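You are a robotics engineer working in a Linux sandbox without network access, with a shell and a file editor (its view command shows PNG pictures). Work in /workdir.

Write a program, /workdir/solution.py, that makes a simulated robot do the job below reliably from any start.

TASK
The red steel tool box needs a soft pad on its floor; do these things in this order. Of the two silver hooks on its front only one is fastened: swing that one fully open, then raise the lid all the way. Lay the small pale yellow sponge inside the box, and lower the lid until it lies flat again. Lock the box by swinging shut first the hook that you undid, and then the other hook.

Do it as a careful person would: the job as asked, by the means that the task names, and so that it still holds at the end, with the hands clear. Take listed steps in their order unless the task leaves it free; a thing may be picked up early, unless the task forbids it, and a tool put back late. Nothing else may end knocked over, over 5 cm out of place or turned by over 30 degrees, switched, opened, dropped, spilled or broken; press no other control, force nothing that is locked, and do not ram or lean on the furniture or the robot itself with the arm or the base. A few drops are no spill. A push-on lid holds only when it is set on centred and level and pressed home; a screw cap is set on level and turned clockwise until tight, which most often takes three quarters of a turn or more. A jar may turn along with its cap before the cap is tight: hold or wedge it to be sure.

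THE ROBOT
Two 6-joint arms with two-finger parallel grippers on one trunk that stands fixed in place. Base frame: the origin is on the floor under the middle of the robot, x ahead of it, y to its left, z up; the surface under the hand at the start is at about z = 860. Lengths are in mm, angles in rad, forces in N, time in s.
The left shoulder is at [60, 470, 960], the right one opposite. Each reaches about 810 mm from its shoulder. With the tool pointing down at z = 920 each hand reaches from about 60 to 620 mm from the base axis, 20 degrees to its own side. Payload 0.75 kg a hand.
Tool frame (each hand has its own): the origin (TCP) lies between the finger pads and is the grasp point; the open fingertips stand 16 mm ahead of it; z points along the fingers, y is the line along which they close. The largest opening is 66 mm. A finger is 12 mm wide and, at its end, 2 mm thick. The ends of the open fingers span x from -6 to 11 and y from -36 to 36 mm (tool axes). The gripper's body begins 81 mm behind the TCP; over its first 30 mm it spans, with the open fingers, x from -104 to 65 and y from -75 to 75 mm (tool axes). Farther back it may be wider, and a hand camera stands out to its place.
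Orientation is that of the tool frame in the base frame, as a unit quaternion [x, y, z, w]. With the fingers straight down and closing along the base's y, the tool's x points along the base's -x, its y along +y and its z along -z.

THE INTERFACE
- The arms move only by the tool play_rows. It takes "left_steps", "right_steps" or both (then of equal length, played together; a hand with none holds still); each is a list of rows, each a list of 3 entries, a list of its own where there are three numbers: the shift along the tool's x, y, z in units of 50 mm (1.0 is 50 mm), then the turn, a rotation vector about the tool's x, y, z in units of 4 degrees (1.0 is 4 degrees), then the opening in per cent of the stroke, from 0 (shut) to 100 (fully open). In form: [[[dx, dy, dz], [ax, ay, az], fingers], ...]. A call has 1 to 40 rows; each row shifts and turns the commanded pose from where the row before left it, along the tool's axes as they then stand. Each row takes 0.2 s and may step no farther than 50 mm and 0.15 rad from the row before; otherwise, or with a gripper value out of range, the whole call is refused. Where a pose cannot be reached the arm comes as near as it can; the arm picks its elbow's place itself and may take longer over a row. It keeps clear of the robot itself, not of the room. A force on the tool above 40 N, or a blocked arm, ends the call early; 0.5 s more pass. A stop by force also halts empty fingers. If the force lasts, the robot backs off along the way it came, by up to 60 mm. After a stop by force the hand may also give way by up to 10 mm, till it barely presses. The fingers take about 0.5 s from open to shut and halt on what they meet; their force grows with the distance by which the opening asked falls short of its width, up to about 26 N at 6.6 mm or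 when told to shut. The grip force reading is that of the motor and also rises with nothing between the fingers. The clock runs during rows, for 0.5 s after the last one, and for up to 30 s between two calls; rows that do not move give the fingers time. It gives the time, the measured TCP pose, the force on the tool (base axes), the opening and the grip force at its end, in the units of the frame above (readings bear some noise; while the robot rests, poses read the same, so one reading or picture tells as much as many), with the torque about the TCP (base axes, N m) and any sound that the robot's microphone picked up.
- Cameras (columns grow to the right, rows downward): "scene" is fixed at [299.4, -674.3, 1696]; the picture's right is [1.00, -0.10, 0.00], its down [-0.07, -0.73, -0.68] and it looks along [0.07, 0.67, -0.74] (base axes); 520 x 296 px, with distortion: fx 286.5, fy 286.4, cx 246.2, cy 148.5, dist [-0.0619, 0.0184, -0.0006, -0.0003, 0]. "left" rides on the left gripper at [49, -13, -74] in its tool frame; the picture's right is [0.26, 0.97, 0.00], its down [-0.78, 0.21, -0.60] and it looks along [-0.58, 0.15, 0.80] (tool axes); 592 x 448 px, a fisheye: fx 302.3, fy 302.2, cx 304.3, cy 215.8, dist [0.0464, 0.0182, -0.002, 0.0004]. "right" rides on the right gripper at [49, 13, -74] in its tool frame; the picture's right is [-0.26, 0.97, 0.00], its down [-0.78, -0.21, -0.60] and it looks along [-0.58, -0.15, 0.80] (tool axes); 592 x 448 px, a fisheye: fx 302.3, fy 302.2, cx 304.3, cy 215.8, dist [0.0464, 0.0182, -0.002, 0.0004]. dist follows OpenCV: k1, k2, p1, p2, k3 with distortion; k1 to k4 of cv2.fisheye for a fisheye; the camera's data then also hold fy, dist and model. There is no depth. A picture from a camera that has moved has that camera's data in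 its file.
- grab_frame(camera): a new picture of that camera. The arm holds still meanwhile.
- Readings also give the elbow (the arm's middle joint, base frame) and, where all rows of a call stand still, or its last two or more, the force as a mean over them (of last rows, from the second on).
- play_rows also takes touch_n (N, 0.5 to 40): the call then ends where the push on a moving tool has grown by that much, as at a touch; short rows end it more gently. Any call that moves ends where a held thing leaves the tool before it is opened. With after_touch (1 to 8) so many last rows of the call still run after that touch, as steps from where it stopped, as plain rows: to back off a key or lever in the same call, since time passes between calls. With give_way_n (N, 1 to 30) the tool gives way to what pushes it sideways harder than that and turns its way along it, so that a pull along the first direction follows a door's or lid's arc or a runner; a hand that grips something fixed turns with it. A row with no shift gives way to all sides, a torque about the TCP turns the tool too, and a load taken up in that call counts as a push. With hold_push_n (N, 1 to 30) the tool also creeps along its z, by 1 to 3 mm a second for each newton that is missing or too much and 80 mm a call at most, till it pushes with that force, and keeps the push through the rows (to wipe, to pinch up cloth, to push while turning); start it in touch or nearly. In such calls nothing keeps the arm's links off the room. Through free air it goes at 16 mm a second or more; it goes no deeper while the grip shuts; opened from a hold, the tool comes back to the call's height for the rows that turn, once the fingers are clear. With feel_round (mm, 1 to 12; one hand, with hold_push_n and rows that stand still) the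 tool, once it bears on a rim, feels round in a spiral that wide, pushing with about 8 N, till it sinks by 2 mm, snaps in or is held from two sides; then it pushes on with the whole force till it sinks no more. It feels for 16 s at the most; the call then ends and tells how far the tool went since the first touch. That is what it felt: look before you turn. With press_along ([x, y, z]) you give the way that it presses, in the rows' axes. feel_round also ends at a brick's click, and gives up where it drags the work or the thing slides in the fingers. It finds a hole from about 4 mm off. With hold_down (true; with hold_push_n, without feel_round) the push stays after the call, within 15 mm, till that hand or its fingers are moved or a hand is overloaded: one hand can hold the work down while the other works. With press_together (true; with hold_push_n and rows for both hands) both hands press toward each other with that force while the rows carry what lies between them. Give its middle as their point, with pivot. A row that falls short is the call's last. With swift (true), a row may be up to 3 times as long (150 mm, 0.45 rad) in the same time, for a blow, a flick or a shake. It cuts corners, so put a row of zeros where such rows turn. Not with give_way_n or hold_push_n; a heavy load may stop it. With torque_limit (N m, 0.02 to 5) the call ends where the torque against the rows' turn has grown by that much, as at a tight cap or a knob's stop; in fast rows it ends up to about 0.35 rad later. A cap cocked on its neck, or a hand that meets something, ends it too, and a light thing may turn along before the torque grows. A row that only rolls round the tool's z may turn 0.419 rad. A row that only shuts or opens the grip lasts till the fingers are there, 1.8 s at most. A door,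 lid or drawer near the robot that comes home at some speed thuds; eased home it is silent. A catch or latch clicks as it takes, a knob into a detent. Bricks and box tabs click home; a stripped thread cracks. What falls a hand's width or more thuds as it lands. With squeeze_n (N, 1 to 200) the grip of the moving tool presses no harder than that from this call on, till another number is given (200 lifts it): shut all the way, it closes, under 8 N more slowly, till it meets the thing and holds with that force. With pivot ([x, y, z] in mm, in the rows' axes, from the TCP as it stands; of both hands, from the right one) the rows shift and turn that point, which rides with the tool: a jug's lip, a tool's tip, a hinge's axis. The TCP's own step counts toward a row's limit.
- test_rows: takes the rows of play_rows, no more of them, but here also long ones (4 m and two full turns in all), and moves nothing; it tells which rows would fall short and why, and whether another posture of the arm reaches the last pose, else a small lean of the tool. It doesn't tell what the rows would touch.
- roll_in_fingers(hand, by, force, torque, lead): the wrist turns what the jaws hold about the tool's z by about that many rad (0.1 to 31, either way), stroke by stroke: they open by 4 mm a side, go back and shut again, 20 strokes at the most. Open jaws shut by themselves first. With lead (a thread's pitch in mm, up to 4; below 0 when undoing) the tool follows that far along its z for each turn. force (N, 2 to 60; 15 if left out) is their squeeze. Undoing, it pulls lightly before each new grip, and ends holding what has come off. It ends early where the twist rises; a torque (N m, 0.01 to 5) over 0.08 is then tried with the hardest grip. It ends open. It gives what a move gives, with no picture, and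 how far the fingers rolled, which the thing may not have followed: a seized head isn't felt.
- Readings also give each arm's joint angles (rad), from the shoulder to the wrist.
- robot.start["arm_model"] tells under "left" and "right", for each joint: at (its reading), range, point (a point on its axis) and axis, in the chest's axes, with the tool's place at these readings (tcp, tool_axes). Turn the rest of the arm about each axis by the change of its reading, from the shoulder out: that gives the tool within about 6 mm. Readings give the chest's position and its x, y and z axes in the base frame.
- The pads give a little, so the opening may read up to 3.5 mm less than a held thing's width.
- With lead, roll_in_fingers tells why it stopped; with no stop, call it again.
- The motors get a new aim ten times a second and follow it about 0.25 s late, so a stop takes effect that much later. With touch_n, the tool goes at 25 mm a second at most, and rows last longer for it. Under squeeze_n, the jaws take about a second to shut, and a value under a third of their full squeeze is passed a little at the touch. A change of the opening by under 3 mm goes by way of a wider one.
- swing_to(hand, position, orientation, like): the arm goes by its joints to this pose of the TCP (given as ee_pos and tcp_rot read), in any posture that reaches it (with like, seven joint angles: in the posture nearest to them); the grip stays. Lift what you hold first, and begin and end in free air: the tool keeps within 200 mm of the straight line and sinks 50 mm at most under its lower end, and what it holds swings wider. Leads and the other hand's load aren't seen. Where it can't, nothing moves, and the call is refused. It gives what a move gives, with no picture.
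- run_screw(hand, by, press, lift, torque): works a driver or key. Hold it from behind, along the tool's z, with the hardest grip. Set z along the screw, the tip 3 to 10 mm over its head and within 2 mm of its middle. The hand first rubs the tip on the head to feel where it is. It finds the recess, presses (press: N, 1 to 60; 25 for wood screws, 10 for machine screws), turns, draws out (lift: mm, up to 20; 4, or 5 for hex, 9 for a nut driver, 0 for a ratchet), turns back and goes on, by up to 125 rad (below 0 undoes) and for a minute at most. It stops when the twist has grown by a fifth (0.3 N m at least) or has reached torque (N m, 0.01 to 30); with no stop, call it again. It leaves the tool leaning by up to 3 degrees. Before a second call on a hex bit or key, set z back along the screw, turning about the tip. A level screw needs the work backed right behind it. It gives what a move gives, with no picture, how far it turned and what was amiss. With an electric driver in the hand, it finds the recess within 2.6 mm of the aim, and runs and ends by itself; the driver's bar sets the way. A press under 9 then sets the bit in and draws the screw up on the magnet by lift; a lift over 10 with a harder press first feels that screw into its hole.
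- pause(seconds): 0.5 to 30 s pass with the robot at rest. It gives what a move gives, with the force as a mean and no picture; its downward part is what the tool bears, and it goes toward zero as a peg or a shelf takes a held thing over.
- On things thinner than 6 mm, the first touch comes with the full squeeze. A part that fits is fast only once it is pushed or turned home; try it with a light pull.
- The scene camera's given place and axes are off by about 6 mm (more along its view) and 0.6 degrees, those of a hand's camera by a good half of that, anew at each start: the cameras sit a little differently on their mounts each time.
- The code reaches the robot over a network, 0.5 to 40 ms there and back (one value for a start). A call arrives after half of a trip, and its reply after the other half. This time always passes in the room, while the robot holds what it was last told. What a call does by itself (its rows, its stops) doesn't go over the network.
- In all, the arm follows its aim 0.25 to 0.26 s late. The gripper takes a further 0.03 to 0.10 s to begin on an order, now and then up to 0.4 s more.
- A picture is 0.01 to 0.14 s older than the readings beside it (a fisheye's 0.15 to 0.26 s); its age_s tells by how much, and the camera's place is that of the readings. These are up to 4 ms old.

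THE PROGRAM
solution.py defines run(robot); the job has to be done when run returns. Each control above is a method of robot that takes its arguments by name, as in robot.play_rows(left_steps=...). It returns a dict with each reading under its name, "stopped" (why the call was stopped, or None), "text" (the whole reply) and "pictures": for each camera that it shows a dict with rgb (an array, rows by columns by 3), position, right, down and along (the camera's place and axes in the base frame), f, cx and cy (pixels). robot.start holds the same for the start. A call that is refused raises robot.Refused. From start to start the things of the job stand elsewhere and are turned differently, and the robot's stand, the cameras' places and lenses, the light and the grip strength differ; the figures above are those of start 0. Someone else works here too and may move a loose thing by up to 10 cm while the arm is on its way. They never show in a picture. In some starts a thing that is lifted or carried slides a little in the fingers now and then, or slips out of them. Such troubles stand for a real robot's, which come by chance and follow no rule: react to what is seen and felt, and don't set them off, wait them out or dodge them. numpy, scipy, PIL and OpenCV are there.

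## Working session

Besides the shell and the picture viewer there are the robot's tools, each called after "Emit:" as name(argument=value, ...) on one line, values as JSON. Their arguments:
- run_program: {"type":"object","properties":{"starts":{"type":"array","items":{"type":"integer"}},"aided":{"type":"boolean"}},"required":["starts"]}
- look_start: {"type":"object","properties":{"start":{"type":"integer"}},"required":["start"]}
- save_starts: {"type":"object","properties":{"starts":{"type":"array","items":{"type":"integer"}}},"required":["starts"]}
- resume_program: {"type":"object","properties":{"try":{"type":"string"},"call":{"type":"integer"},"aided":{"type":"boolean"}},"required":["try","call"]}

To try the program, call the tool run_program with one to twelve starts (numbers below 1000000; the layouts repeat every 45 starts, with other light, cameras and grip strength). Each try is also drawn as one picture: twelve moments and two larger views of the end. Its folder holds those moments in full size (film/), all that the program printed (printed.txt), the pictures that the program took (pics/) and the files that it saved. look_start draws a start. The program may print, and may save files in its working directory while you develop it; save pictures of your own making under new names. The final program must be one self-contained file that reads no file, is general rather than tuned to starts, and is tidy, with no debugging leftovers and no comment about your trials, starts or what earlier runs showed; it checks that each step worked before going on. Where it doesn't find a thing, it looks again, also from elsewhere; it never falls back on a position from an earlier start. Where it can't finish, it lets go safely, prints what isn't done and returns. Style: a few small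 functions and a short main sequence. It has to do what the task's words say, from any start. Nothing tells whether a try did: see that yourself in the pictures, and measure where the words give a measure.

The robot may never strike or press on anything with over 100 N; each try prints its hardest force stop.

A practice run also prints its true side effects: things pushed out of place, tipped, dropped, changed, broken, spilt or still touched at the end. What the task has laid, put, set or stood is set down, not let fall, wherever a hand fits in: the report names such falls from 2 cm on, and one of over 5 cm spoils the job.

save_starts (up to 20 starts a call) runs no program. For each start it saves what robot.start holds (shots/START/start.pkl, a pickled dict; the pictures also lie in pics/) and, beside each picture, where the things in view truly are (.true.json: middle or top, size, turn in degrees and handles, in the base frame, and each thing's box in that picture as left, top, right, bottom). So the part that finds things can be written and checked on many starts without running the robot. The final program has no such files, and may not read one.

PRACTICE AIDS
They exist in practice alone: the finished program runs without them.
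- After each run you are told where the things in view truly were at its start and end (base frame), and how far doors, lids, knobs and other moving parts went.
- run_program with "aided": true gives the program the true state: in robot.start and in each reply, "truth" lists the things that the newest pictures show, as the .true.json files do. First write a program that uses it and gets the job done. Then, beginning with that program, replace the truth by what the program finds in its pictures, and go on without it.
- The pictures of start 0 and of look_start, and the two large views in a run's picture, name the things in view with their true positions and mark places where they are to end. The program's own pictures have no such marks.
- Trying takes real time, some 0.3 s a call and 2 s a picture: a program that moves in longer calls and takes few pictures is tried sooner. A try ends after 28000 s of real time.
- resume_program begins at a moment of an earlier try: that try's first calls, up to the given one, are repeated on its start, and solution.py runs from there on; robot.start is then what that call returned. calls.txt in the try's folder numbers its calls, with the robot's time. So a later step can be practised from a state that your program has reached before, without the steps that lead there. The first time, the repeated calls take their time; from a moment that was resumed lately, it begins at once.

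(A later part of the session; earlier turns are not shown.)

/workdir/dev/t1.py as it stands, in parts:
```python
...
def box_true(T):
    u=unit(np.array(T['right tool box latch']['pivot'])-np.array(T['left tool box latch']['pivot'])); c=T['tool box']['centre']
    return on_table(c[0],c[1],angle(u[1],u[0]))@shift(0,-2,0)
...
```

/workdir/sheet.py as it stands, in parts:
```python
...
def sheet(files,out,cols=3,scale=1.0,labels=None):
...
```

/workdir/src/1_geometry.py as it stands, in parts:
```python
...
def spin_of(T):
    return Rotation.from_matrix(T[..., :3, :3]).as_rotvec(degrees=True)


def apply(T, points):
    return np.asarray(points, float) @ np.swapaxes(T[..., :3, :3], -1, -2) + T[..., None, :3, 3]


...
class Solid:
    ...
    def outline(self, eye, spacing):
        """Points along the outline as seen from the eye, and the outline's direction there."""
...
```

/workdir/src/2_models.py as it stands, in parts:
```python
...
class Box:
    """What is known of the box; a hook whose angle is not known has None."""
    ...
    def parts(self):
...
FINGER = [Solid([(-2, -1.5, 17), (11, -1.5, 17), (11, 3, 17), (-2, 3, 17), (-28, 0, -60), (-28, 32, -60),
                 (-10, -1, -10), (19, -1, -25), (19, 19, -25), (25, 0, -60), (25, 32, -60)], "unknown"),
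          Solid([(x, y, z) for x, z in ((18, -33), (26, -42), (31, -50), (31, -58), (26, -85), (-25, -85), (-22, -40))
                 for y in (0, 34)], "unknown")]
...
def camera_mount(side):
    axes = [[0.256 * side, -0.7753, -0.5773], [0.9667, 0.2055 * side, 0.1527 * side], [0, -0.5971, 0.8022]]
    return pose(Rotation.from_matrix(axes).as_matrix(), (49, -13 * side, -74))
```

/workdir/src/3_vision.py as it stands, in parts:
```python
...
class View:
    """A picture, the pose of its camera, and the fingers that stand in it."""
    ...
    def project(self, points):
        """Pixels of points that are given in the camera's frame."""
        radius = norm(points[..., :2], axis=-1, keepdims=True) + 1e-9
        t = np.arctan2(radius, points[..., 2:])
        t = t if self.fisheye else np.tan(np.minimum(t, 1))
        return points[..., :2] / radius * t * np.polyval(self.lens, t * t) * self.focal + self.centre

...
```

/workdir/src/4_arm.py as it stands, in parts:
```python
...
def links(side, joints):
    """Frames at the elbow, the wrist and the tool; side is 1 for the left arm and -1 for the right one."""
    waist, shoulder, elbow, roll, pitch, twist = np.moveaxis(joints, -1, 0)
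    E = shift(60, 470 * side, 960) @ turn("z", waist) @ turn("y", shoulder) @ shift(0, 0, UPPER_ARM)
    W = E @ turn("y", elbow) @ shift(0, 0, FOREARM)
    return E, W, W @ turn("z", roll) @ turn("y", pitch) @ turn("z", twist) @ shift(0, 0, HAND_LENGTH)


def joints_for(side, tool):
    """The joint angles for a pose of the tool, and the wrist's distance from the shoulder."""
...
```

Emit:
run_program(starts=[13], aided=true)

```text
start 13: the program ran to its end; ended at 662 s after 256 calls; force stops 1, the hardest at 40 N; side effects: toolbox was pushed out of place; picture: runs/011_start13/film.png
truly, at the start (base frame, mm): left tool box latch middle [321.0, 235.0, 974.0], turned to 0.0 degrees (shut 0.0, open 60.0); tool box lid middle [454.0, 151.0, 1017.0], turned to -0.0 degrees (shut 0.0, open 105.0); waxing sponge middle [350.0, -170.0, 874.0]; tool box middle [456.0, 151.0, 922.0], turned -75.0 degrees; right tool box latch middle [387.0, -19.0, 955.0], turned to 60.0 degrees (shut 0.0, open 60.0); drill direction switch middle [509.0, -429.0, 1024.0], slid to 5.0 (shut -5.0, open 5.0); cordless drill middle [514.0, -429.0, 998.0], turned 82.0 degrees; drill trigger middle [517.0, -407.0, 1015.0], slid to -0.0 (shut 0.0, open 8.0); drill chuck middle [528.0, -331.0, 1058.0], turned to 0.0 degrees (shut 0.0, open 360.0); drill battery middle [514.0, -424.0, 884.0], turned 82.0 degrees; drill battery release latch middle [522.0, -368.0, 886.0], turned to -0.0 degrees (shut 0.0, open 14.0); ball-peen hammer middle [532.0, -698.0, 873.0], turned 86.0 degrees
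truly, at the end (base frame, mm): left tool box latch middle [209.0, 149.0, 957.0], turned to 56.4 degrees (shut 0.0, open 60.0); tool box lid middle [496.0, 153.0, 1070.0], turned to 105.0 degrees (shut 0.0, open 105.0); waxing sponge middle [355.0, -291.0, 874.0]; tool box middle [343.0, 98.0, 922.0], turned -70.0 degrees; right tool box latch middle [290.0, -78.0, 955.0], turned to 60.0 degrees (shut 0.0, open 60.0); drill chuck middle [528.0, -331.0, 1058.0], turned to 0.0 degrees (shut 0.0, open 360.0); drill direction switch middle [509.0, -429.0, 1024.0], slid to 5.0 (shut -5.0, open 5.0); drill trigger middle [517.0, -407.0, 1015.0], slid to -0.0 (shut 0.0, open 8.0); cordless drill middle [514.0, -429.0, 998.0], turned 82.0 degrees
truly, parts that move: left tool box latch turns from 0 (shut) to 60 (open) degrees: 0 at the start, 0 to 60 on the way, 56.4 at the end; tool box lid turns from 0 (shut) to 105 (open) degrees: -0 at the start, -0 to 105 on the way, 105 at the end; right tool box latch turns from 0 (shut) to 60 (open) degrees: 60 at the start, 60 to 60 on the way, 60 at the end; drill direction switch slides from -5 (shut) to 5 (open) mm: 5 at the start, 5 to 5 on the way, 5 at the end; drill trigger slides from 0 (shut) to 8 (open) mm: -0 at the start, -0 to -0 on the way, -0 at the end; drill chuck turns from 0 (shut) to 360 (open) degrees: 0 at the start, 0 to 0 on the way, 0 at the end; drill battery release latch turns from 0 (shut) to 14 (open) degrees: -0 at the start, -0 to -0 on the way, -0 at the end
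ght=60.0
  look59 l 188/215 [ 1.6 -1.6 -0. ] [-0.5 -0.1 -0. ] left=56.2 lid=-0.0 right=60.0
hook 0 59.91876528325409
== swing_lid (105,)
plan 1 0.0 496.0 [ 0.    0.87 -0.5 ] [ 0.    0.87 -0.5 ]
  look60 l 174/219 [-6.7  2.9 -0.9] [1. 0. 1.] left=56.2 lid=-0.0 right=60.0
  look61 l 110/163 [1.1 2.4 0. ] [ 0.4  0.5 -1.3] left=56.2 lid=-0.0 right=60.0
   off [2.2 1.1 4.9]
  look62 l 127/195 [-0.4 -1.3 -0.1] [-0.5 -0.1  0.6] left=56.2 lid=-0.0 right=60.0
   off [-0.6 -4.1  0.6]
  look63 l 130/194 [ 0.3 -0.4 -0.1] [-0.1 -0.1 -0. ] left=56.2 lid=-0.0 right=60.0
   off [ 1.  -3.2  1.6]
pinch 11.8 [ 0.6 -1.3  4.2]
carried 11.7 [-3.1  3.5  1.6]
  look64 l 66/71 [3.3 5.4 2. ] [-0.3  1.5 -0.4] left=56.4 lid=105.0 right=60.0
== lay_sponge ()
plan -1 0.21 524.0 [-0.58  0.09 -0.81] [-0.52  0.28 -0.81]
sponge 0.8664545107007526 [   7.  -18. -174.]
width 16.0
lay_sponge: the fingers missed the sponge
survey 0.99 105 [334.8  97.1 -70.2] 0.92
  look65 l 339/346 [ -1.6 -14.1   3.9] [-2.4  4.1  0.2] left=56.4 lid=105.0 right=60.0
  look66 r 528/532 [-2.9  6.5 -8.8] [ 1.6 -0.  -0.3] left=56.4 lid=105.0 right=60.0
sponge 0.9461987283148369 [ 361. -199.   97.]
== lay_sponge ()
plan -1 0.19 509.0 [-0.57  0.13 -0.81] [-0.5   0.32 -0.81]
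sponge 0.8525277344775966 [-13.  17.   5.]
plan -1 0.22 526.0 [-0.58  0.08 -0.81] [-0.52  0.27 -0.81]
sponge 0.8230390212560651 [-2.  2. -0.]
width 14.9
lay_sponge: the fingers missed the sponge
survey 0.99 105 [334.8  97.2 -70.2] 0.92
  look67 l 340/347 [ -2.3 -14.4   4.3] [-0.1  0.3 -0.1] left=56.4 lid=105.0 right=60.0
  look68 r 523/528 [-2.6  5.8 -9.6] [0.  0.  0.2] left=56.4 lid=105.0 right=60.0
sponge 0.9382398601637087 [ 364. -228.  -90.]
== lay_sponge ()
plan -1 0.33 537.0 [-0.55  0.2  -0.81] [-0.55  0.2  -0.81]
sponge 0.8395328257821526 [  15.  -18. -175.]
plan -1 0.19 508.0 [-0.57  0.15 -0.81] [-0.48  0.33 -0.81]
sponge 0.8223742136024451 [-2.  3. -0.]
width 15.5
lay_sponge: the fingers missed the sponge
survey 0.99 105 [334.8  97.1 -70.2] 0.92
  look69 l 339/347 [ -2.6 -14.7   4.6] [-0.  0. -0.] left=56.4 lid=105.0 right=60.0
  look70 r 530/533 [-3.   6.4 -8.9] [-0.  0.  0.] left=56.4 lid=105.0 right=60.0
sponge 0.9494112090038729 [ 363. -261.   84.]
== lay_sponge ()
plan -1 0.23 527.0 [-0.53  0.26 -0.81] [-0.53  0.26 -0.81]
sponge 0.875235288430562 [-15.  18.   5.]
plan -1 0.29 533.0 [-0.55  0.22 -0.81] [-0.55  0.22 -0.81]
sponge 0.8490750602856865 [-2.  3.  0.]
width 15.5
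lay_sponge: the fingers missed the sponge
gave up at lay_sponge
```

```bash
cd /workdir && cut -c1-130 runs/011_start13/printed.txt | head -230
```

```text
mount left [ 47.6 -14.8 -72.9] 0.98
mount right [ 52.   11.7 -73.7] 0.97
== prepare ()
survey 0.99 0 [448.4 153.1 104.6] 0.97
  look0 l 296/296 [ 0.4 14.8  4.3] [ 0.7 -2.8  0.8] left=0.0 lid=-0.0 right=60.0
  look1 r 254/254 [ 9.9 -2.9 -0.6] [-0.5  2.5 -2.5] left=0.0 lid=-0.0 right=60.0
front 0.0 0.12386079069842942
sponge 0.9273608669379837 [ 356. -178.   99.]
edge [(214, 0.26), (208, 0.97), (202, 0.62), (196, 0.13), (190, 0.32), (184, 0.61), (178, 0.9)]
track 206.8630547105709 [[463.0, 146.0, -75.0], [463.0, 146.0, -75.0], [312.0, 146.0, -75.0], [292.0, 310.0, -75.0]] 0.38 [2.0, 2.
== fastened_hook ()
plan 1 0.06 481.0 [ 0.5   0.3  -0.81] [ 0.5   0.3  -0.81]
  look2 l 130/148 [6.6 1.9 0.9] [-0.2  1.1 -2.5] left=0.0 lid=-0.0 right=60.0
  look3 l 101/123 [1.8 0.1 0.3] [-0.1 -0.1 -0.3] left=0.0 lid=-0.0 right=60.0
   off [1.1 0.9 8. ]
  look4 l 102/122 [0.2 0.5 0.1] [-0.1 -0.  -0.1] left=0.0 lid=-0.0 right=60.0
   off [0.9 1.2 5.4]
  look5 l 100/122 [0.5 0.  0.2] [ 0.1  0.1 -0. ] left=0.0 lid=-0.0 right=60.0
   off [1.1 1.2 4.9]
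pinch 9.5 [ 1.6 -2.   6.5]
carried 9.5 [3.9 3.1 9. ]
  look6 l 130/153 [ 3.3 -8.3 -2.9] [ 0.8 -0.8  1.3] left=0.0 lid=-0.0 right=60.0
slid [ -38. -146.   -0.] offset 0 got [ -26.4 -134.8    1.3]
plan 1 0.0 417.0 [-0.21  0.57 -0.79] [-0.21  0.57 -0.79]
  look7 l 118/137 [-9.7 -2.7 -7.3] [ 4.5 -1.1 -0.1] left=0.0 lid=-0.0 right=60.0
  look8 l 116/136 [ 0.2  1.9 -0.7] [ 0.4 -0.2 -0.2] left=0.0 lid=-0.0 right=60.0
  look9 l 166/179 [ 0.1  0.1 -0. ] [ 0. -0. -0.] left=0.0 lid=-0.0 right=60.0
hook 0 0.8726055306447956
plan -1 0.0 451.0 [-0.21  0.57 -0.79] [-0.21  0.57 -0.79]
  look10 r 11/82 [ 4.  -2.  -9.1] [-0.1 -0.3  0.6] left=0.0 lid=-0.0 right=60.0
fastened_hook: the right camera does not show the box where it was expected
survey 0.98 0 [305.3 146.5 -74.6] 1.0
  look11 l 238/238 [  0.5 -15.3   6.8] [-1.3  4.6 -1.5] left=0.0 lid=-0.0 right=60.0
  look12 r 322/368 [-6.9  2.1 -5.5] [ 0.6  0.2 -0. ] left=0.0 lid=-0.0 right=60.0
sponge 0.9378172143403664 [ 358. -175.   99.]
== fastened_hook ()
plan 1 0.0 433.0 [-0.21  0.57 -0.79] [-0.21  0.57 -0.79]
  look13 l 162/163 [ 5.1 -9.6 -6.1] [ 4.3 -1.1 -2.5] left=0.0 lid=-0.0 right=60.0
  look14 l 115/125 [-0.2  1.9 -1.3] [ 0.4 -0.2 -0.1] left=0.0 lid=-0.0 right=60.0
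  look15 l 163/163 [-0.  -0.5  0.4] [-0.1  0.1  0.1] left=0.0 lid=-0.0 right=60.0
hook 0 0.50615012284279
plan -1 0.0 451.0 [-0.21  0.57 -0.79] [-0.21  0.57 -0.79]
  look16 r 13/80 [ 3.9  1.2 -8.7] [-0.3 -0.1  0.5] left=0.0 lid=-0.0 right=60.0
fastened_hook: the right camera does not show the box where it was expected
survey 0.98 0 [305.3 146.6 -74.6] 1.0
  look17 l 242/242 [  0.9 -15.5   7.5] [-1.   4.6 -1.3] left=0.0 lid=-0.0 right=60.0
  look18 r 323/368 [-8.2  1.6 -5.7] [0.  0.  0.2] left=0.0 lid=-0.0 right=60.0
sponge 0.93469542565398 [ 359. -176.  100.]
== fastened_hook ()
plan 1 0.0 434.0 [-0.21  0.57 -0.79] [-0.21  0.57 -0.79]
  look19 l 161/161 [ 5.5 -9.1 -6.9] [ 4.3 -1.3 -2.4] left=0.0 lid=-0.0 right=60.0
  look20 l 116/123 [ 0.2  1.9 -0.7] [ 0.4 -0.3 -0.3] left=0.0 lid=-0.0 right=60.0
  look21 l 160/161 [ 0.  -0.4  0.3] [-0.1  0.1  0.1] left=0.0 lid=-0.0 right=60.0
hook 0 0.741801231362182
plan -1 0.0 451.0 [-0.21  0.57 -0.79] [-0.21  0.57 -0.79]
  look22 r 70/116 [17.5  4.9  0.2] [1.9 1.5 2.8] left=0.0 lid=-0.0 right=60.0
  look23 r 78/116 [-2.2  0.2 -0.4] [1.1 0.4 1.2] left=0.0 lid=-0.0 right=60.0
  look24 r 153/175 [-2.4 -4.6 -1.6] [ 0.3 -1.   3.1] left=0.0 lid=-0.0 right=60.0
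hook 1 63.47352631121806
== swing_hook (0, 60)
plan 1 0.0 437.0 [-0.21  0.57 -0.79] [-0.21  0.57 -0.79]
  look25 l 8/181 [ 1.4 -8.4 -6.5] [ 0.8 -0.2  0.4] left=0.0 lid=-0.0 right=60.0
swing_hook: the left camera does not show the box where it was expected
survey 0.98 0 [305.1 146.4 -74.6] 1.0
  look26 l 224/224 [  0.9 -15.8   7.2] [-1.1  4.4 -1.1] left=0.0 lid=-0.0 right=60.0
  look27 r 411/456 [-5.6  1.3 -4.9] [-3.6 -3.2 -0.9] left=0.0 lid=-0.0 right=60.0
sponge 0.9351527374161411 [ 358. -174.  100.]
== swing_hook (0, 60)
plan 1 0.0 431.0 [-0.21  0.57 -0.79] [-0.21  0.57 -0.79]
  look28 l 160/162 [ 3.3 -8.5 -7.5] [ 4.1 -1.2 -2.6] left=0.0 lid=-0.0 right=60.0
  look29 l 114/129 [ 0.1  2.7 -0.7] [ 0.6  0.2 -0.2] left=0.0 lid=-0.0 right=60.0
   off [1.5 4.5 2.2]
  look30 l 115/129 [-0.6  0.7 -0.3] [ 0.1  0.1 -0.1] left=0.0 lid=-0.0 right=60.0
   off [-0.7  1.1  1.8]
  look31 l 119/131 [-0.1 -0.2  0.1] [ 0. -0. -0.] left=0.0 lid=-0.0 right=60.0
   off [ 0.8 -0.8  3.2]
   STOP 257.1 stopped in row 26 (left hand): the force on the tool passed its limit at 40 N (the readings are from after the stop)
swing_hook: the left arm was stopped: stopped in row 26 (left hand): the force on the tool passed its limit at 40 N (the readings 
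survey 0.98 0 [328.5 108.9 -69.5] 0.99
  look32 l 200/200 [ -2.4 -14.6   5.5] [-1.6  4.9 -1.4] left=0.0 lid=-0.0 right=60.0
  look33 r 417/439 [-4.4  2.9 -3.5] [-0.1 -0.1  0. ] left=0.0 lid=-0.0 right=60.0
sponge 0.933861163866239 [ 357. -173.  100.]
== swing_hook (0, 60)
plan 1 0.0 488.0 [-0.21  0.57 -0.79] [-0.21  0.57 -0.79]
  look34 l 110/121 [ 2.2 -9.6 -7.4] [ 4.4 -0.5 -2.1] left=0.0 lid=-0.0 right=60.0
  look35 l 68/85 [ 0.5  3.4 -1. ] [ 0.7 -0.2 -0.5] left=0.0 lid=-0.0 right=60.0
   off [1.6 4.1 1.5]
  look36 l 68/86 [-0.3  0.5 -0.3] [-0.   0.  -0.2] left=0.0 lid=-0.0 right=60.0
   off [0.5 0.7 2. ]
  look37 l 77/92 [-0.1 -0.1  0. ] [-0.1 -0.1  0.1] left=0.0 lid=-0.0 right=60.0
   off [-0.5 -1.9  1.5]
pushed [3.2 0.4 7.8]
  look38 l 137/151 [ 0.6 -1.8 -1.3] [0.  0.2 0.2] left=60.0 lid=-0.0 right=60.0
  look39 l 186/219 [ 1.9 -2.5  0.2] [-0.7 -0.1 -0. ] left=60.0 lid=-0.0 right=60.0
hook 0 63.69316944393977
plan 1 0.0 490.0 [-0.21  0.57 -0.79] [-0.21  0.57 -0.79]
  look40 l 131/144 [ 0.   2.5 -1.5] [ 0.1 -0.3 -0.7] left=60.0 lid=-0.0 right=60.0
  look41 l 113/127 [-1.3  1.7  0.1] [ 0.3  0.1 -0.3] left=60.0 lid=-0.0 right=60.0
   off [0.2 2.1 2. ]
  look42 l 117/128 [-0.1  0.  -0.4] [ 0.  -0.1  0. ] left=60.0 lid=-0.0 right=60.0
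   off [ 2.1 -2.   4.5]
  look43 l 115/129 [-0.   0.1 -0.2] [ 0.1 -0.   0. ] left=60.0 lid=-0.0 right=60.0
   off [0.9 0.1 4.4]
pushed [2.6 0.8 4.5]
  look44 l 145/173 [-1.  -0.7  1.1] [0.3 0.2 0.8] left=53.1 lid=-0.0 right=60.0
  look45 l 197/221 [ 1.2 -1.2  0.1] [-0.3 -0.  -0. ] left=53.1 lid=-0.0 right=60.0
hook 0 56.007468871954124
plan 1 0.0 484.0 [-0.21  0.57 -0.79] [-0.21  0.57 -0.79]
  look46 l 207/241 [ 0.2 -1.   1.2] [-0.1 -0.   0.1] left=53.1 lid=-0.0 right=60.0
  look47 l 149/185 [ 0.5 -0.4  0.5] [-0.3  0.2 -0.2] left=53.1 lid=-0.0 right=60.0
   off [ 1.9 -0.5  5.1]
  look48 l 161/198 [ 0.1 -0.2 -0.1] [-0.1 -0.  -0.1] left=53.1 lid=-0.0 right=60.0
   off [ 0.9 -2.   3.1]
  look49 l 153/192 [ 0.1 -0.2  0.4] [0.  0.  0.1] left=53.1 lid=-0.0 right=60.0
   off [ 0.9 -0.6  3.8]
pushed [ 0.8  1.3 10.9]
  look50 l 130/145 [-1.4  1.3 -1. ] [0.4 0.  0.1] left=60.0 lid=-0.0 right=60.0
  look51 l 173/207 [ 2.2 -2.5  0.6] [-0.6 -0.1 -0.1] left=60.0 lid=-0.0 right=60.0
hook 0 63.846450646064866
swing_hook: the hook did not swing all the way
survey 0.98 0 [328.5 109.2 -69.5] 0.99
  look52 l 194/194 [ -2.4 -14.7   5. ] [-0.8  3.9 -1. ] left=60.0 lid=-0.0 right=60.0
  look53 r 486/511 [-4.8  2.8 -3.1] [-0.2  0.  -0.1] left=60.0 lid=-0.0 right=60.0
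sponge 0.9277864111794607 [ 357. -174.  -81.]
== swing_hook (0, 60)
plan 1 0.0 495.0 [-0.21  0.57 -0.79] [-0.21  0.57 -0.79]
  look54 l 115/155 [  7.  -10.3  -8.1] [ 3.  -0.1 -2.1] left=60.0 lid=-0.0 right=60.0
  look55 l 119/128 [-2.7  7.3 -2.2] [ 1.1 -0.8 -1.1] left=60.0 lid=-0.0 right=60.0
   off [1.1 3.7 2.3]
  look56 l 114/125 [-0.9  0.7 -1. ] [ 0.2 -0.1 -0.2] left=59.6 lid=-0.0 right=60.0
   off [-0.1 -0.2  3.1]
  look57 l 115/125 [-0.5  0.4  0.1] [ 0.1 -0.  -0.1] left=59.6 lid=-0.0 right=60.0
   off [-0.5 -1.   3.6]
pushed [2.7 0.1 4.2]
  look58 l 144/167 [-0.9 -0.9  0.6] [0.4 0.2 0.9] left=56.2 lid=-0.0 right=60.0
  look59 l 188/215 [ 1.6 -1.6 -0. ] [-0.5 -0.1 -0. ] left=56.2 lid=-0.0 right=60.0
hook 0 59.91876528325409
== swing_lid (105,)
plan 1 0.0 496.0 [ 0.    0.87 -0.5 ] [ 0.    0.87 -0.5 ]
  look60 l 174/219 [-6.7  2.9 -0.9] [1. 0. 1.] left=56.2 lid=-0.0 right=60.0
  look61 l 110/163 [1.1 2.4 0. ] [ 0.4  0.5 -1.3] left=56.2 lid=-0.0 right=60.0
   off [2.2 1.1 4.9]
  look62 l 127/195 [-0.4 -1.3 -0.1] [-0.5 -0.1  0.6] left=56.2 lid=-0.0 right=60.0
   off [-0.6 -4.1  0.6]
  look63 l 130/194 [ 0.3 -0.4 -0.1] [-0.1 -0.1 -0. ] left=56.2 lid=-0.0 right=60.0
   off [ 1.  -3.2  1.6]
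pinch 11.8 [ 0.6 -1.3  4.2]
carried 11.7 [-3.1  3.5  1.6]
  look64 l 66/71 [3.3 5.4 2. ] [-0.3  1.5 -0.4] left=56.4 lid=105.0 right=60.0
== lay_sponge ()
plan -1 0.21 524.0 [-0.58  0.09 -0.81] [-0.52  0.28 -0.81]
sponge 0.8664545107007526 [   7.  -18. -174.]
width 16.0
lay_sponge: the fingers missed the sponge
survey 0.99 105 [334.8  97.1 -70.2] 0.92
  look65 l 339/346 [ -1.6 -14.1   3.9] [-2.4  4.1  0.2] left=56.4 lid=105.0 right=60.0
  look66 r 528/532 [-2.9  6.5 -8.8] [ 1.6 -0.  -0.3] left=56.4 lid=105.0 right=60.0
sponge 0.9461987283148369 [ 361. -199.   97.]
== lay_sponge ()
plan -1 0.19 509.0 [-0.57  0.13 -0.81] [-0.5   0.32 -0.81]
sponge 0.8525277344775966 [-13.  17.   5.]
plan -1 0.22 526.0 [-0.58  0.08 -0.81] [-0.52  0.27 -0.81]
sponge 0.8230390212560651 [-2.  2. -0.]
width 14.9
lay_sponge: the fingers missed the sponge
survey 0.99 105 [334.8  97.2 -70.2] 0.92
  look67 l 340/347 [ -2.3 -14.4   4.3] [-0.1  0.3 -0.1] left=56.4 lid=105.0 right=60.0
  look68 r 523/528 [-2.6  5.8 -9.6] [0.  0.  0.2] left=56.4 lid=105.0 right=60.0
sponge 0.9382398601637087 [ 364. -228.  -90.]
== lay_sponge ()
plan -1 0.33 537.0 [-0.55  0.2  -0.81] [-0.55  0.2  -0.81]
sponge 0.8395328257821526 [  15.  -18. -175.]
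plan -1 0.19 508.0 [-0.57  0.15 -0.81] [-0.48  0.33 -0.81]
sponge 0.8223742136024451 [-2.  3. -0.]
width 15.5
lay_sponge: the fingers missed the sponge
survey 0.99 105 [334.8  97.1 -70.2] 0.92
  look69 l 339/347 [ -2.6 -14.7   4.6] [-0.  0. -0.] left=56.4 lid=105.0 right=60.0
  look70 r 530/533 [-3.   6.4 -8.9] [-0.  0.  0.] left=56.4 lid=105.0 right=60.0
sponge 0.9494112090038729 [ 363. -261.   84.]
== lay_sponge ()
plan -1 0.23 527.0 [-0.53  0.26 -0.81] [-0.53  0.26 -0.81]
sponge 0.875235288430562 [-15.  18.   5.]
plan -1 0.29 533.0 [-0.55  0.22 -0.81] [-0.55  0.22 -0.81]
sponge 0.8490750602856865 [-2.  3.  0.]
width 15.5
lay_sponge: the fingers missed the sponge
gave up at lay_sponge
```

View /workdir/runs/011_start13/film.png

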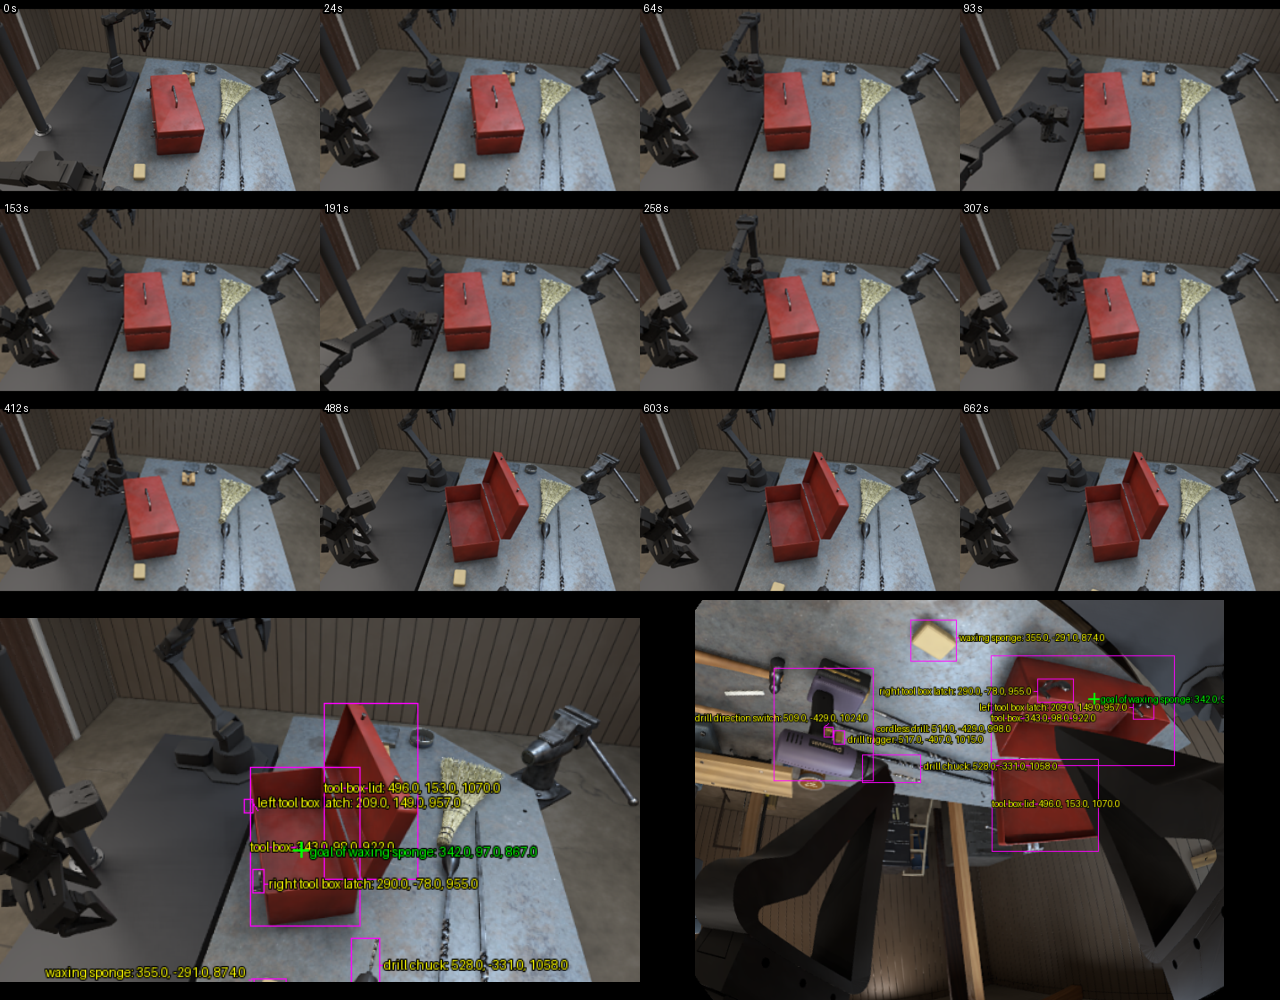

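```bash
cd /workdir && cat dev/t1.py sheet.py; ls runs/011_start13 | head -20; head -30 runs/011_start13/calls.txt | cut -c1-250
```

```text
import sys,json,pickle,glob; sys.path.insert(0,'/workdir')
exec(''.join(open(f).read() for f in sorted(glob.glob('/workdir/src/*.py'))))
np.set_printoptions(precision=2, suppress=True, linewidth=200)
def things(s):
    d={}
    for c in ('scene','left','right'):
        for t in json.load(open(f'/workdir/shots/{s}/pics/000_{c}.true.json'))['things']: d[t['name']]=t
    return d
def start(s): return pickle.load(open(f'/workdir/shots/{s}/start.pkl','rb'))
def box_true(T):
    u=unit(np.array(T['right tool box latch']['pivot'])-np.array(T['left tool box latch']['pivot'])); c=T['tool box']['centre']
    return on_table(c[0],c[1],angle(u[1],u[0]))@shift(0,-2,0)
class Fake:
    def __init__(s,st): s.start=st
    def grab_frame(s,camera): return s.start
import cv2,sys,numpy as np
def sheet(files,out,cols=3,scale=1.0,labels=None):
    ims=[]
    for i,f in enumerate(files):
        im=cv2.imread(f) if isinstance(f,str) else f
        im=cv2.resize(im,None,fx=scale,fy=scale,interpolation=cv2.INTER_CUBIC if scale>1 else cv2.INTER_AREA)
        lab=labels[i] if labels else (f[-28:] if isinstance(f,str) else str(i))
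        cv2.putText(im,lab,(3,14),cv2.FONT_HERSHEY_SIMPLEX,0.45,(0,255,255),1)
        ims.append(im)
    h=max(i.shape[0] for i in ims);w=max(i.shape[1] for i in ims)
    rows=(len(ims)+cols-1)//cols
    S=np.zeros((rows*h,cols*w,3),np.uint8)
    for i,im in enumerate(ims):
        r,c=divmod(i,cols);S[r*h:r*h+im.shape[0],c*w:c*w+im.shape[1]]=im
    cv2.imwrite(out,S)
if __name__=='__main__':
    sheet(sys.argv[4:],sys.argv[1],int(sys.argv[2]),float(sys.argv[3]))
calls.txt
film
film.png
look000.pkl
look001.pkl
look002.pkl
look003.pkl
look004.pkl
look005.pkl
look006.pkl
look007.pkl
look008.pkl
look009.pkl
look010.pkl
look011.pkl
look012.pkl
look013.pkl
look014.pkl
look015.pkl
look016.pkl
1 6.4 s play_rows
2 7.5 s play_rows
3 11.7 s play_rows
4 12.8 s play_rows
5 12.8 s grab_frame
6 12.8 s grab_frame
7 12.8 s grab_frame
8 24.2 s play_rows
9 30.3 s play_rows
10 30.3 s grab_frame
11 31.7 s play_rows
12 34.4 s play_rows
13 34.4 s grab_frame
14 36.5 s play_rows
15 36.5 s grab_frame
16 38.3 s play_rows
17 38.3 s grab_frame
18 41.3 s play_rows
19 42.6 s play_rows
20 47.5 s play_rows
21 48.8 s play_rows
22 51.7 s play_rows
23 53.9 s play_rows
24 53.9 s grab_frame
25 55.8 s play_rows
26 64.4 s play_rows
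27 64.4 s grab_frame
28 64.5 s grab_frame
29 73.5 s play_rows
30 76.2 s play_rows
```

```bash
cd /workdir && cat > dev/lk.py <<'EOF'
exec(open('/workdir/dev/t1.py').read())
from sheet import sheet
def load(run,n):
    d=glob.glob(f'/workdir/runs/{run}*')[0]
    L=pickle.load(open(f'{d}/look{n:03d}.pkl','rb'))
    v=View(L['pic'],L['camera'],[(FINGER[i],T) for i,T in L['fingers']])
    return L,v
def draw(v,box,col,im,k):
    e=inv(v.camera)@box.pose
    for s,T in box.parts():
        p,_=s.outline(inv(e@T)[:3,3],3 if s.colour=='red' else 1.5)
        if len(p):
            for q in v.project(apply(e@T,p)): cv2.circle(im,tuple(((q+.5)*k-.5).round().astype(int).tolist()),0 if k<2 else 1,col,-1)
def show(run,n,k=1,crop=None,prior=True,gain=1):
    L,v=load(run,n)
    im=cv2.resize(np.clip(L['pic']['rgb'][...,::-1]*float(gain),0,255).astype(np.uint8),None,fx=k,fy=k,interpolation=cv2.INTER_CUBIC)
    if prior: draw(v,Box(L['prior'],L['lid'],L['hooks']),(255,255,0),im,k)
    if prior is not None: draw(v,Box(L['seen'],L['lid'],L['hooks']),(0,255,0),im,k)
    if crop: im=im[int(crop[1]*k):int(crop[3]*k),int(crop[0]*k):int(crop[2]*k)]
    return im
if __name__=='__main__' and len(sys.argv)>2:
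    ns=[int(a) for a in sys.argv[2:]]
    sheet([show(sys.argv[1],n) for n in ns],'/tmp/a.png',3 if len(ns)>4 else 2,1,[str(n) for n in ns])
EOF
python3 dev/lk.py 011 10 22 24 25 31 39
```

```text
(no output)
```

View /tmp/a.png

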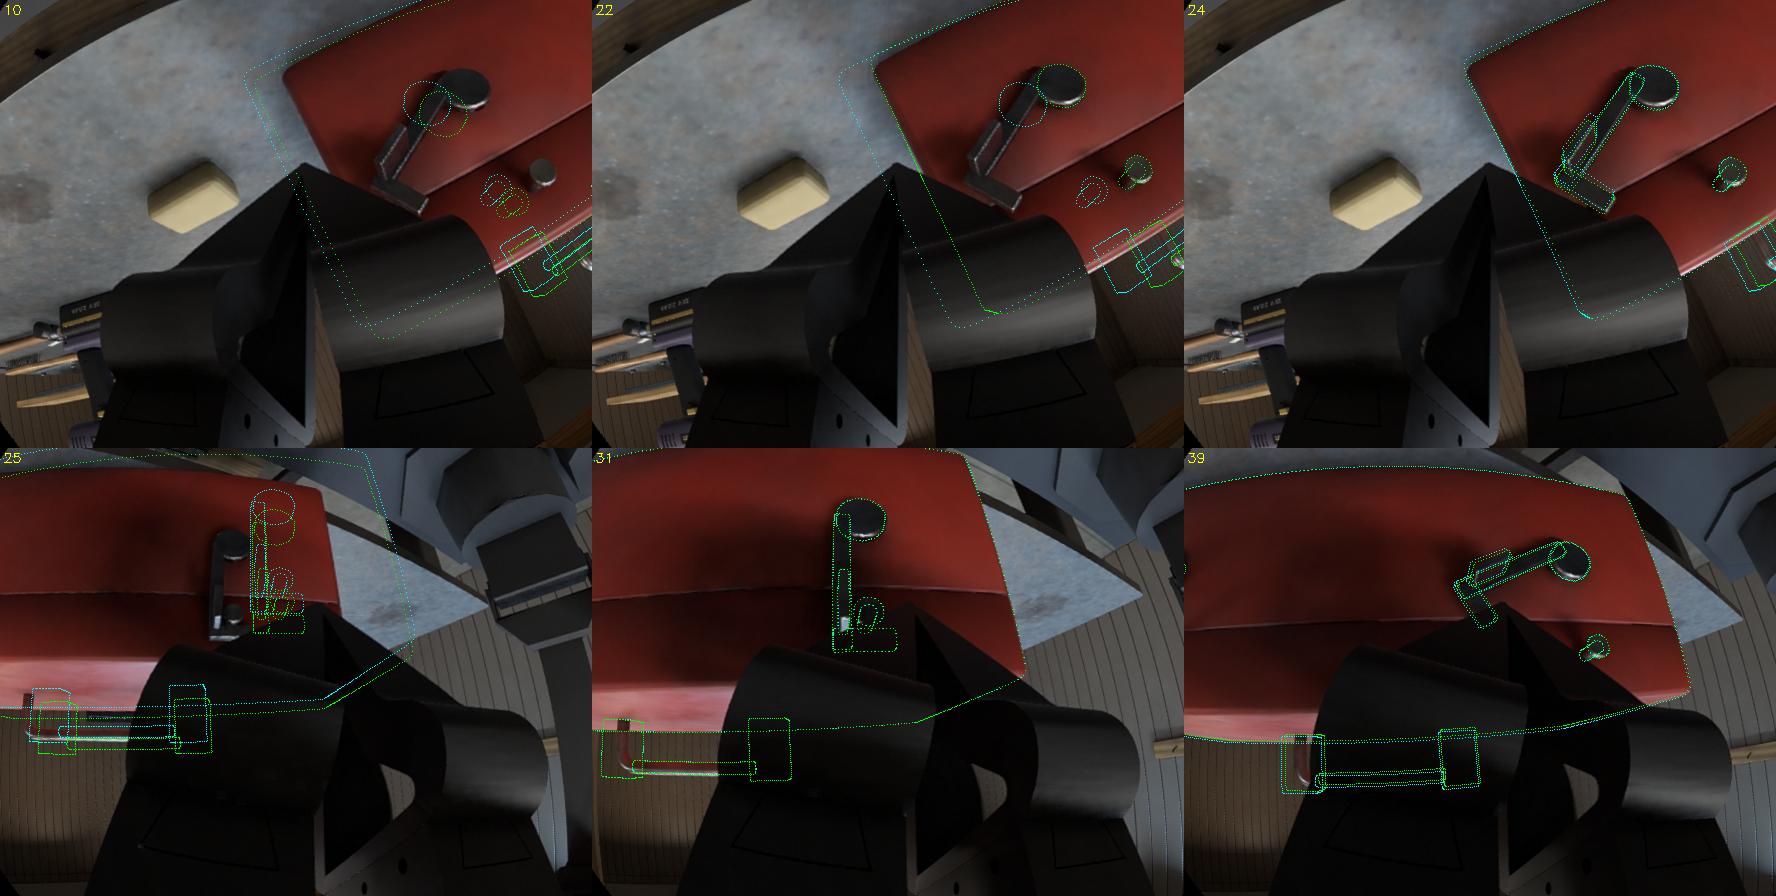

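```bash
cd /workdir && cat > /tmp/a.py <<'EOF'
exec(open('/workdir/dev/lk.py').read())
ims=[show('011',38,4,(250,60,450,230),None,2),show('011',38,4,(250,60,450,230),False,2),show('011',23,4,(350,50,550,220),None,2),show('011',31,4,(180,40,380,210),None,2)]
sheet(ims,'/tmp/a.png',2,1)
EOF
python3 /tmp/a.py
```

```text
(no output)
```

View /tmp/a.png

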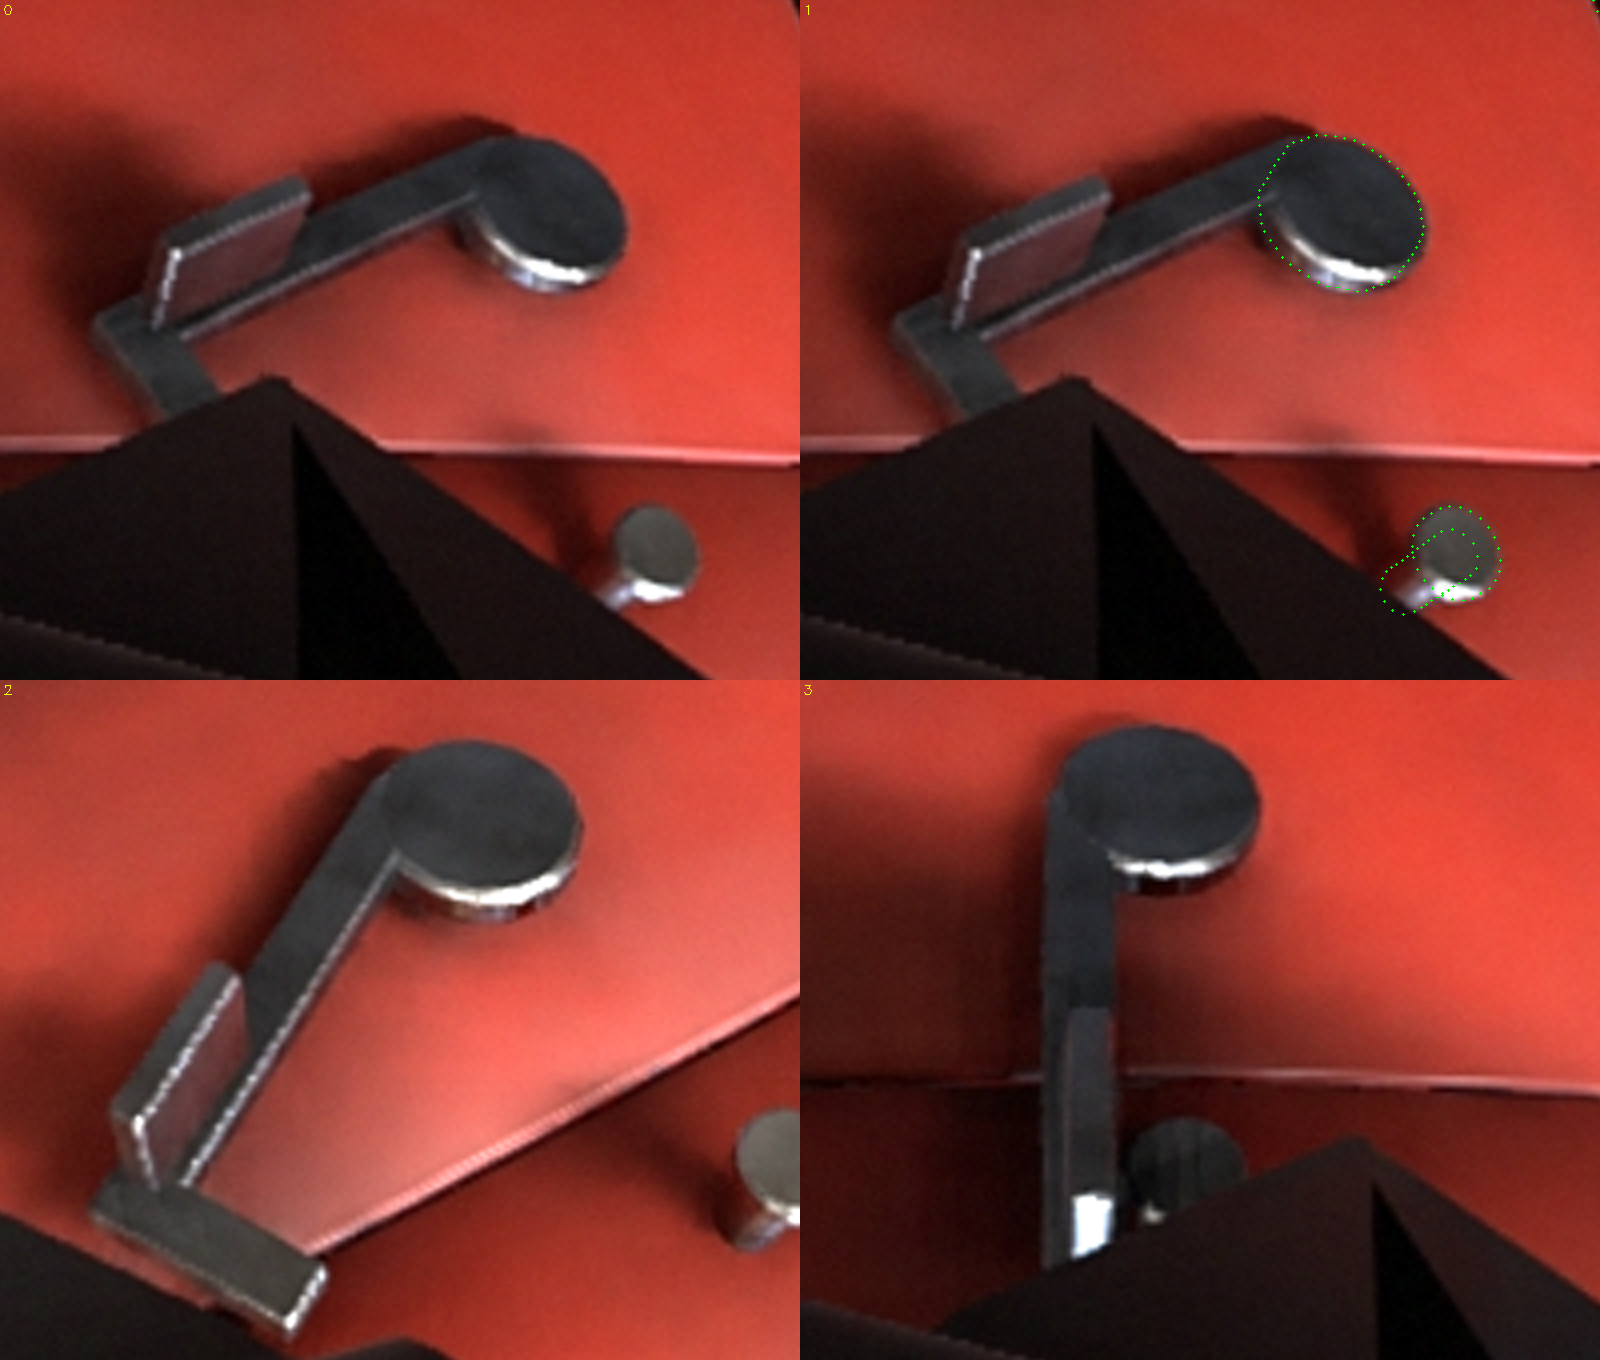

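```bash
cd /workdir && cat > dev/cal.py <<'EOF'
exec(open('/workdir/dev/lk.py').read().split("if __name__")[0])
from scipy.optimize import least_squares
def rows(run):
    d=glob.glob(f'/workdir/runs/{run}*')[0]; out=[]
    for n in range(len(glob.glob(d+'/look*.pkl'))):
        L,v=load(run,n); T=L['truth']
        if L['agree'].mean()<0.7: continue
        if not all(k in T for k in ('tool box',)): continue
        c=T['tool box']['centre']
        if 'left tool box latch' in T and 'right tool box latch' in T: B=box_true(T)
        else: continue
        side=1 if L['name']=='left' else -1
        reading=View(L['pic']).camera@inv(camera_mount(side))
        hand=B@inv(L['seen'])@L['pose']
        out.append((n,side,reading,hand))
    return out
if __name__=='__main__':
  R=rows(sys.argv[1])
  for side in (1,-1):
    S=[r for r in R if r[1]==side]; last=None
    for n,_,rd,h in S:
        q=joints_for(side,rd)[0]
        if last is None or abs(q-last).max()>8: print(side,n,q.round(),'dp',(h-rd)[:3,3].round(1),'rot tool',spin_of(inv(rd)@h).round(1),'base',spin_of(h@inv(rd)).round(1))
        last=q
    Q=np.array([joints_for(side,r[2])[0] for r in S]);H=np.array([r[3] for r in S])
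    def res(x):
        P=links(side,Q+x[:6])[2]
        return np.r_[((P-H)[:,:3,3]/2).ravel(),(spin_of(inv(P)@H)/0.5).ravel()]
    f=least_squares(res,np.zeros(6),loss='soft_l1');r=res(f.x);k=len(S)*3
    print(f.x.round(2),'rms mm',(r[:k]*2).reshape(-1,3).std(0),(r[:k]*2).reshape(-1,3).mean(0),'deg',(r[k:]*.5).reshape(-1,3).std(0))
EOF
python3 dev/cal.py 011
```

```text
1 0 [-19. -29.  72. -13. 110.  19.] dp [ 545.3 -458.4    4.7] rot tool [ -91.1    0.  -154.2] base [  2.2  -4.1 179. ]
1 2 [-38.  13.  74.  -1.  59.  42.] dp [-4.5 -2.1  4.6] rot tool [-0.3 -3.  -1.9] base [-3.5 -0.3  0.6]
1 6 [-57.  -6.  93.  10.  60.  23.] dp [-7.9 -7.2  2.3] rot tool [ 0.4 -2.2 -2. ] base [-2.8  0.7  0.7]
1 7 [ -93.    2.  100.   29.  102. -101.] dp [-15.9  -4.4  -5.1] rot tool [-0.1  2.1 -0.3] base [-0.6  1.8  0.9]
1 11 [-18. -30.  73. -13. 108.  17.] dp [-6.9 -5.1  7.1] rot tool [ 1.5 -2.6  0.1] base [-2.7 -1.1 -0.8]
1 13 [ -93.    5.   96.   28.  103. -103.] dp [-15.5  -5.5  -4.9] rot tool [-0.3  2.2 -0.4] base [-0.5  1.9  1. ]
1 17 [-19. -30.  72. -13. 108.  17.] dp [-7.3 -5.8  7. ] rot tool [ 1.4 -2.6  0.1] base [-2.6 -1.1 -0.8]
1 19 [ -93.    5.   95.   28.  103. -103.] dp [-15.7  -4.9  -5.3] rot tool [-0.2  2.1 -0.3] base [-0.6  1.8  0.9]
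1 26 [-19. -30.  72. -13. 108.  18.] dp [-7.2 -5.5  7.1] rot tool [ 1.5 -2.6  0.1] base [-2.7 -1.1 -0.8]
1 28 [ -93.    5.   96.   28.  103. -104.] dp [-15.2  -5.2  -5.6] rot tool [-0.3  2.2 -0.3] base [-0.4  2.   1. ]
1 32 [-14. -30.  73. -15. 108.  20.] dp [-6.3 -4.6  5.5] rot tool [ 1.2 -2.9  0.2] base [-2.7 -1.5 -0.8]
1 34 [ -89.   16.   82.   27.  105. -103.] dp [-14.3  -5.   -5.3] rot tool [ 0.1  1.9 -0.2] base [-0.8  1.6  0.6]
1 38 [ -87.   27.   74.   32.  102. -101.] dp [-9.9 -4.  -7.9] rot tool [-0.2  2.6 -0.2] base [-0.7  2.3  0.9]
1 44 [ -87.   29.   71.   33.  102. -100.] dp [-8.9 -3.1 -8.6] rot tool [-0.3  2.7 -0.2] base [-0.7  2.5  1. ]
1 52 [-18. -29.  73. -13. 108.  18.] dp [-6.5 -4.9  4.9] rot tool [ 1.3 -2.8  0.3] base [-2.7 -1.4 -0.9]
1 54 [ -85.   32.   71.   28.   98. -103.] dp [-14.5  -9.7  -6.4] rot tool [ 0.5  0.7 -0.8] base [-1.   0.2  0.5]
1 55 [ -83.   30.   80.   32.   92. -102.] dp [-9.2 -4.4 -8.7] rot tool [-0.8  2.1 -0.9] base [-0.5  1.7  1.7]
1 58 [ -87.   29.   72.   33.  101. -101.] dp [-8.9 -3.2 -8.5] rot tool [-0.3  2.7 -0.3] base [-0.7  2.4  1. ]
1 60 [-103.   16.   96.   52.  104. -127.] dp [-12.1   0.3  -9.9] rot tool [-0.4  2.5  0.8] base [ 0.1  2.7 -0.1]
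1 64 [-54.   8.  70.  59.  81. -73.] dp [-1.2 -2.4 -7.9] rot tool [-0.1  1.9 -1. ] base [-1.5  1.6  0.5]
1 65 [-19. -30.  73. -12. 108.  19.] dp [-5.  -4.7  3.4] rot tool [ 1.6 -2.7  0.2] base [-2.7 -1.  -1. ]
[-0.34  0.69 -0.72 -2.75 -0.26 -1.05] rms mm [74.71 61.28  1.98] [-8.08  7.18  0.34] deg [12.72  0.79 20.91]
-1 1 [ 21. -28.  71.  12. 109. -18.] dp [ 548.7 1056.     3.1] rot tool [ 87.6  -1.7 154.5] base [   1.7   -3.4 -177.6]
-1 12 [ 32. -28.  71.   3. 109. -10.] dp [-10.7   4.1   1.1] rot tool [-3.4 -0.2 -0.9] base [1.9 1.7 2.4]
-1 24 [ 80.  11. 101. -38.  51.  94.] dp [  0.9 -11.2  -7.9] rot tool [0.4 2.1 2.7] base [ 0.7  2.8 -2. ]
-1 27 [ 23. -31.  73.  10. 106. -16.] dp [-9.6  2.4 -0.5] rot tool [-3.5 -1.1 -0.8] base [2.5 1.  2.6]
[-1.7  -0.86  0.92  4.1   0.28 -1.1 ] rms mm [166.97 315.55   2.71] [ -56.27 -103.27   -0.03] deg [27.24  1.45 46.71]
```

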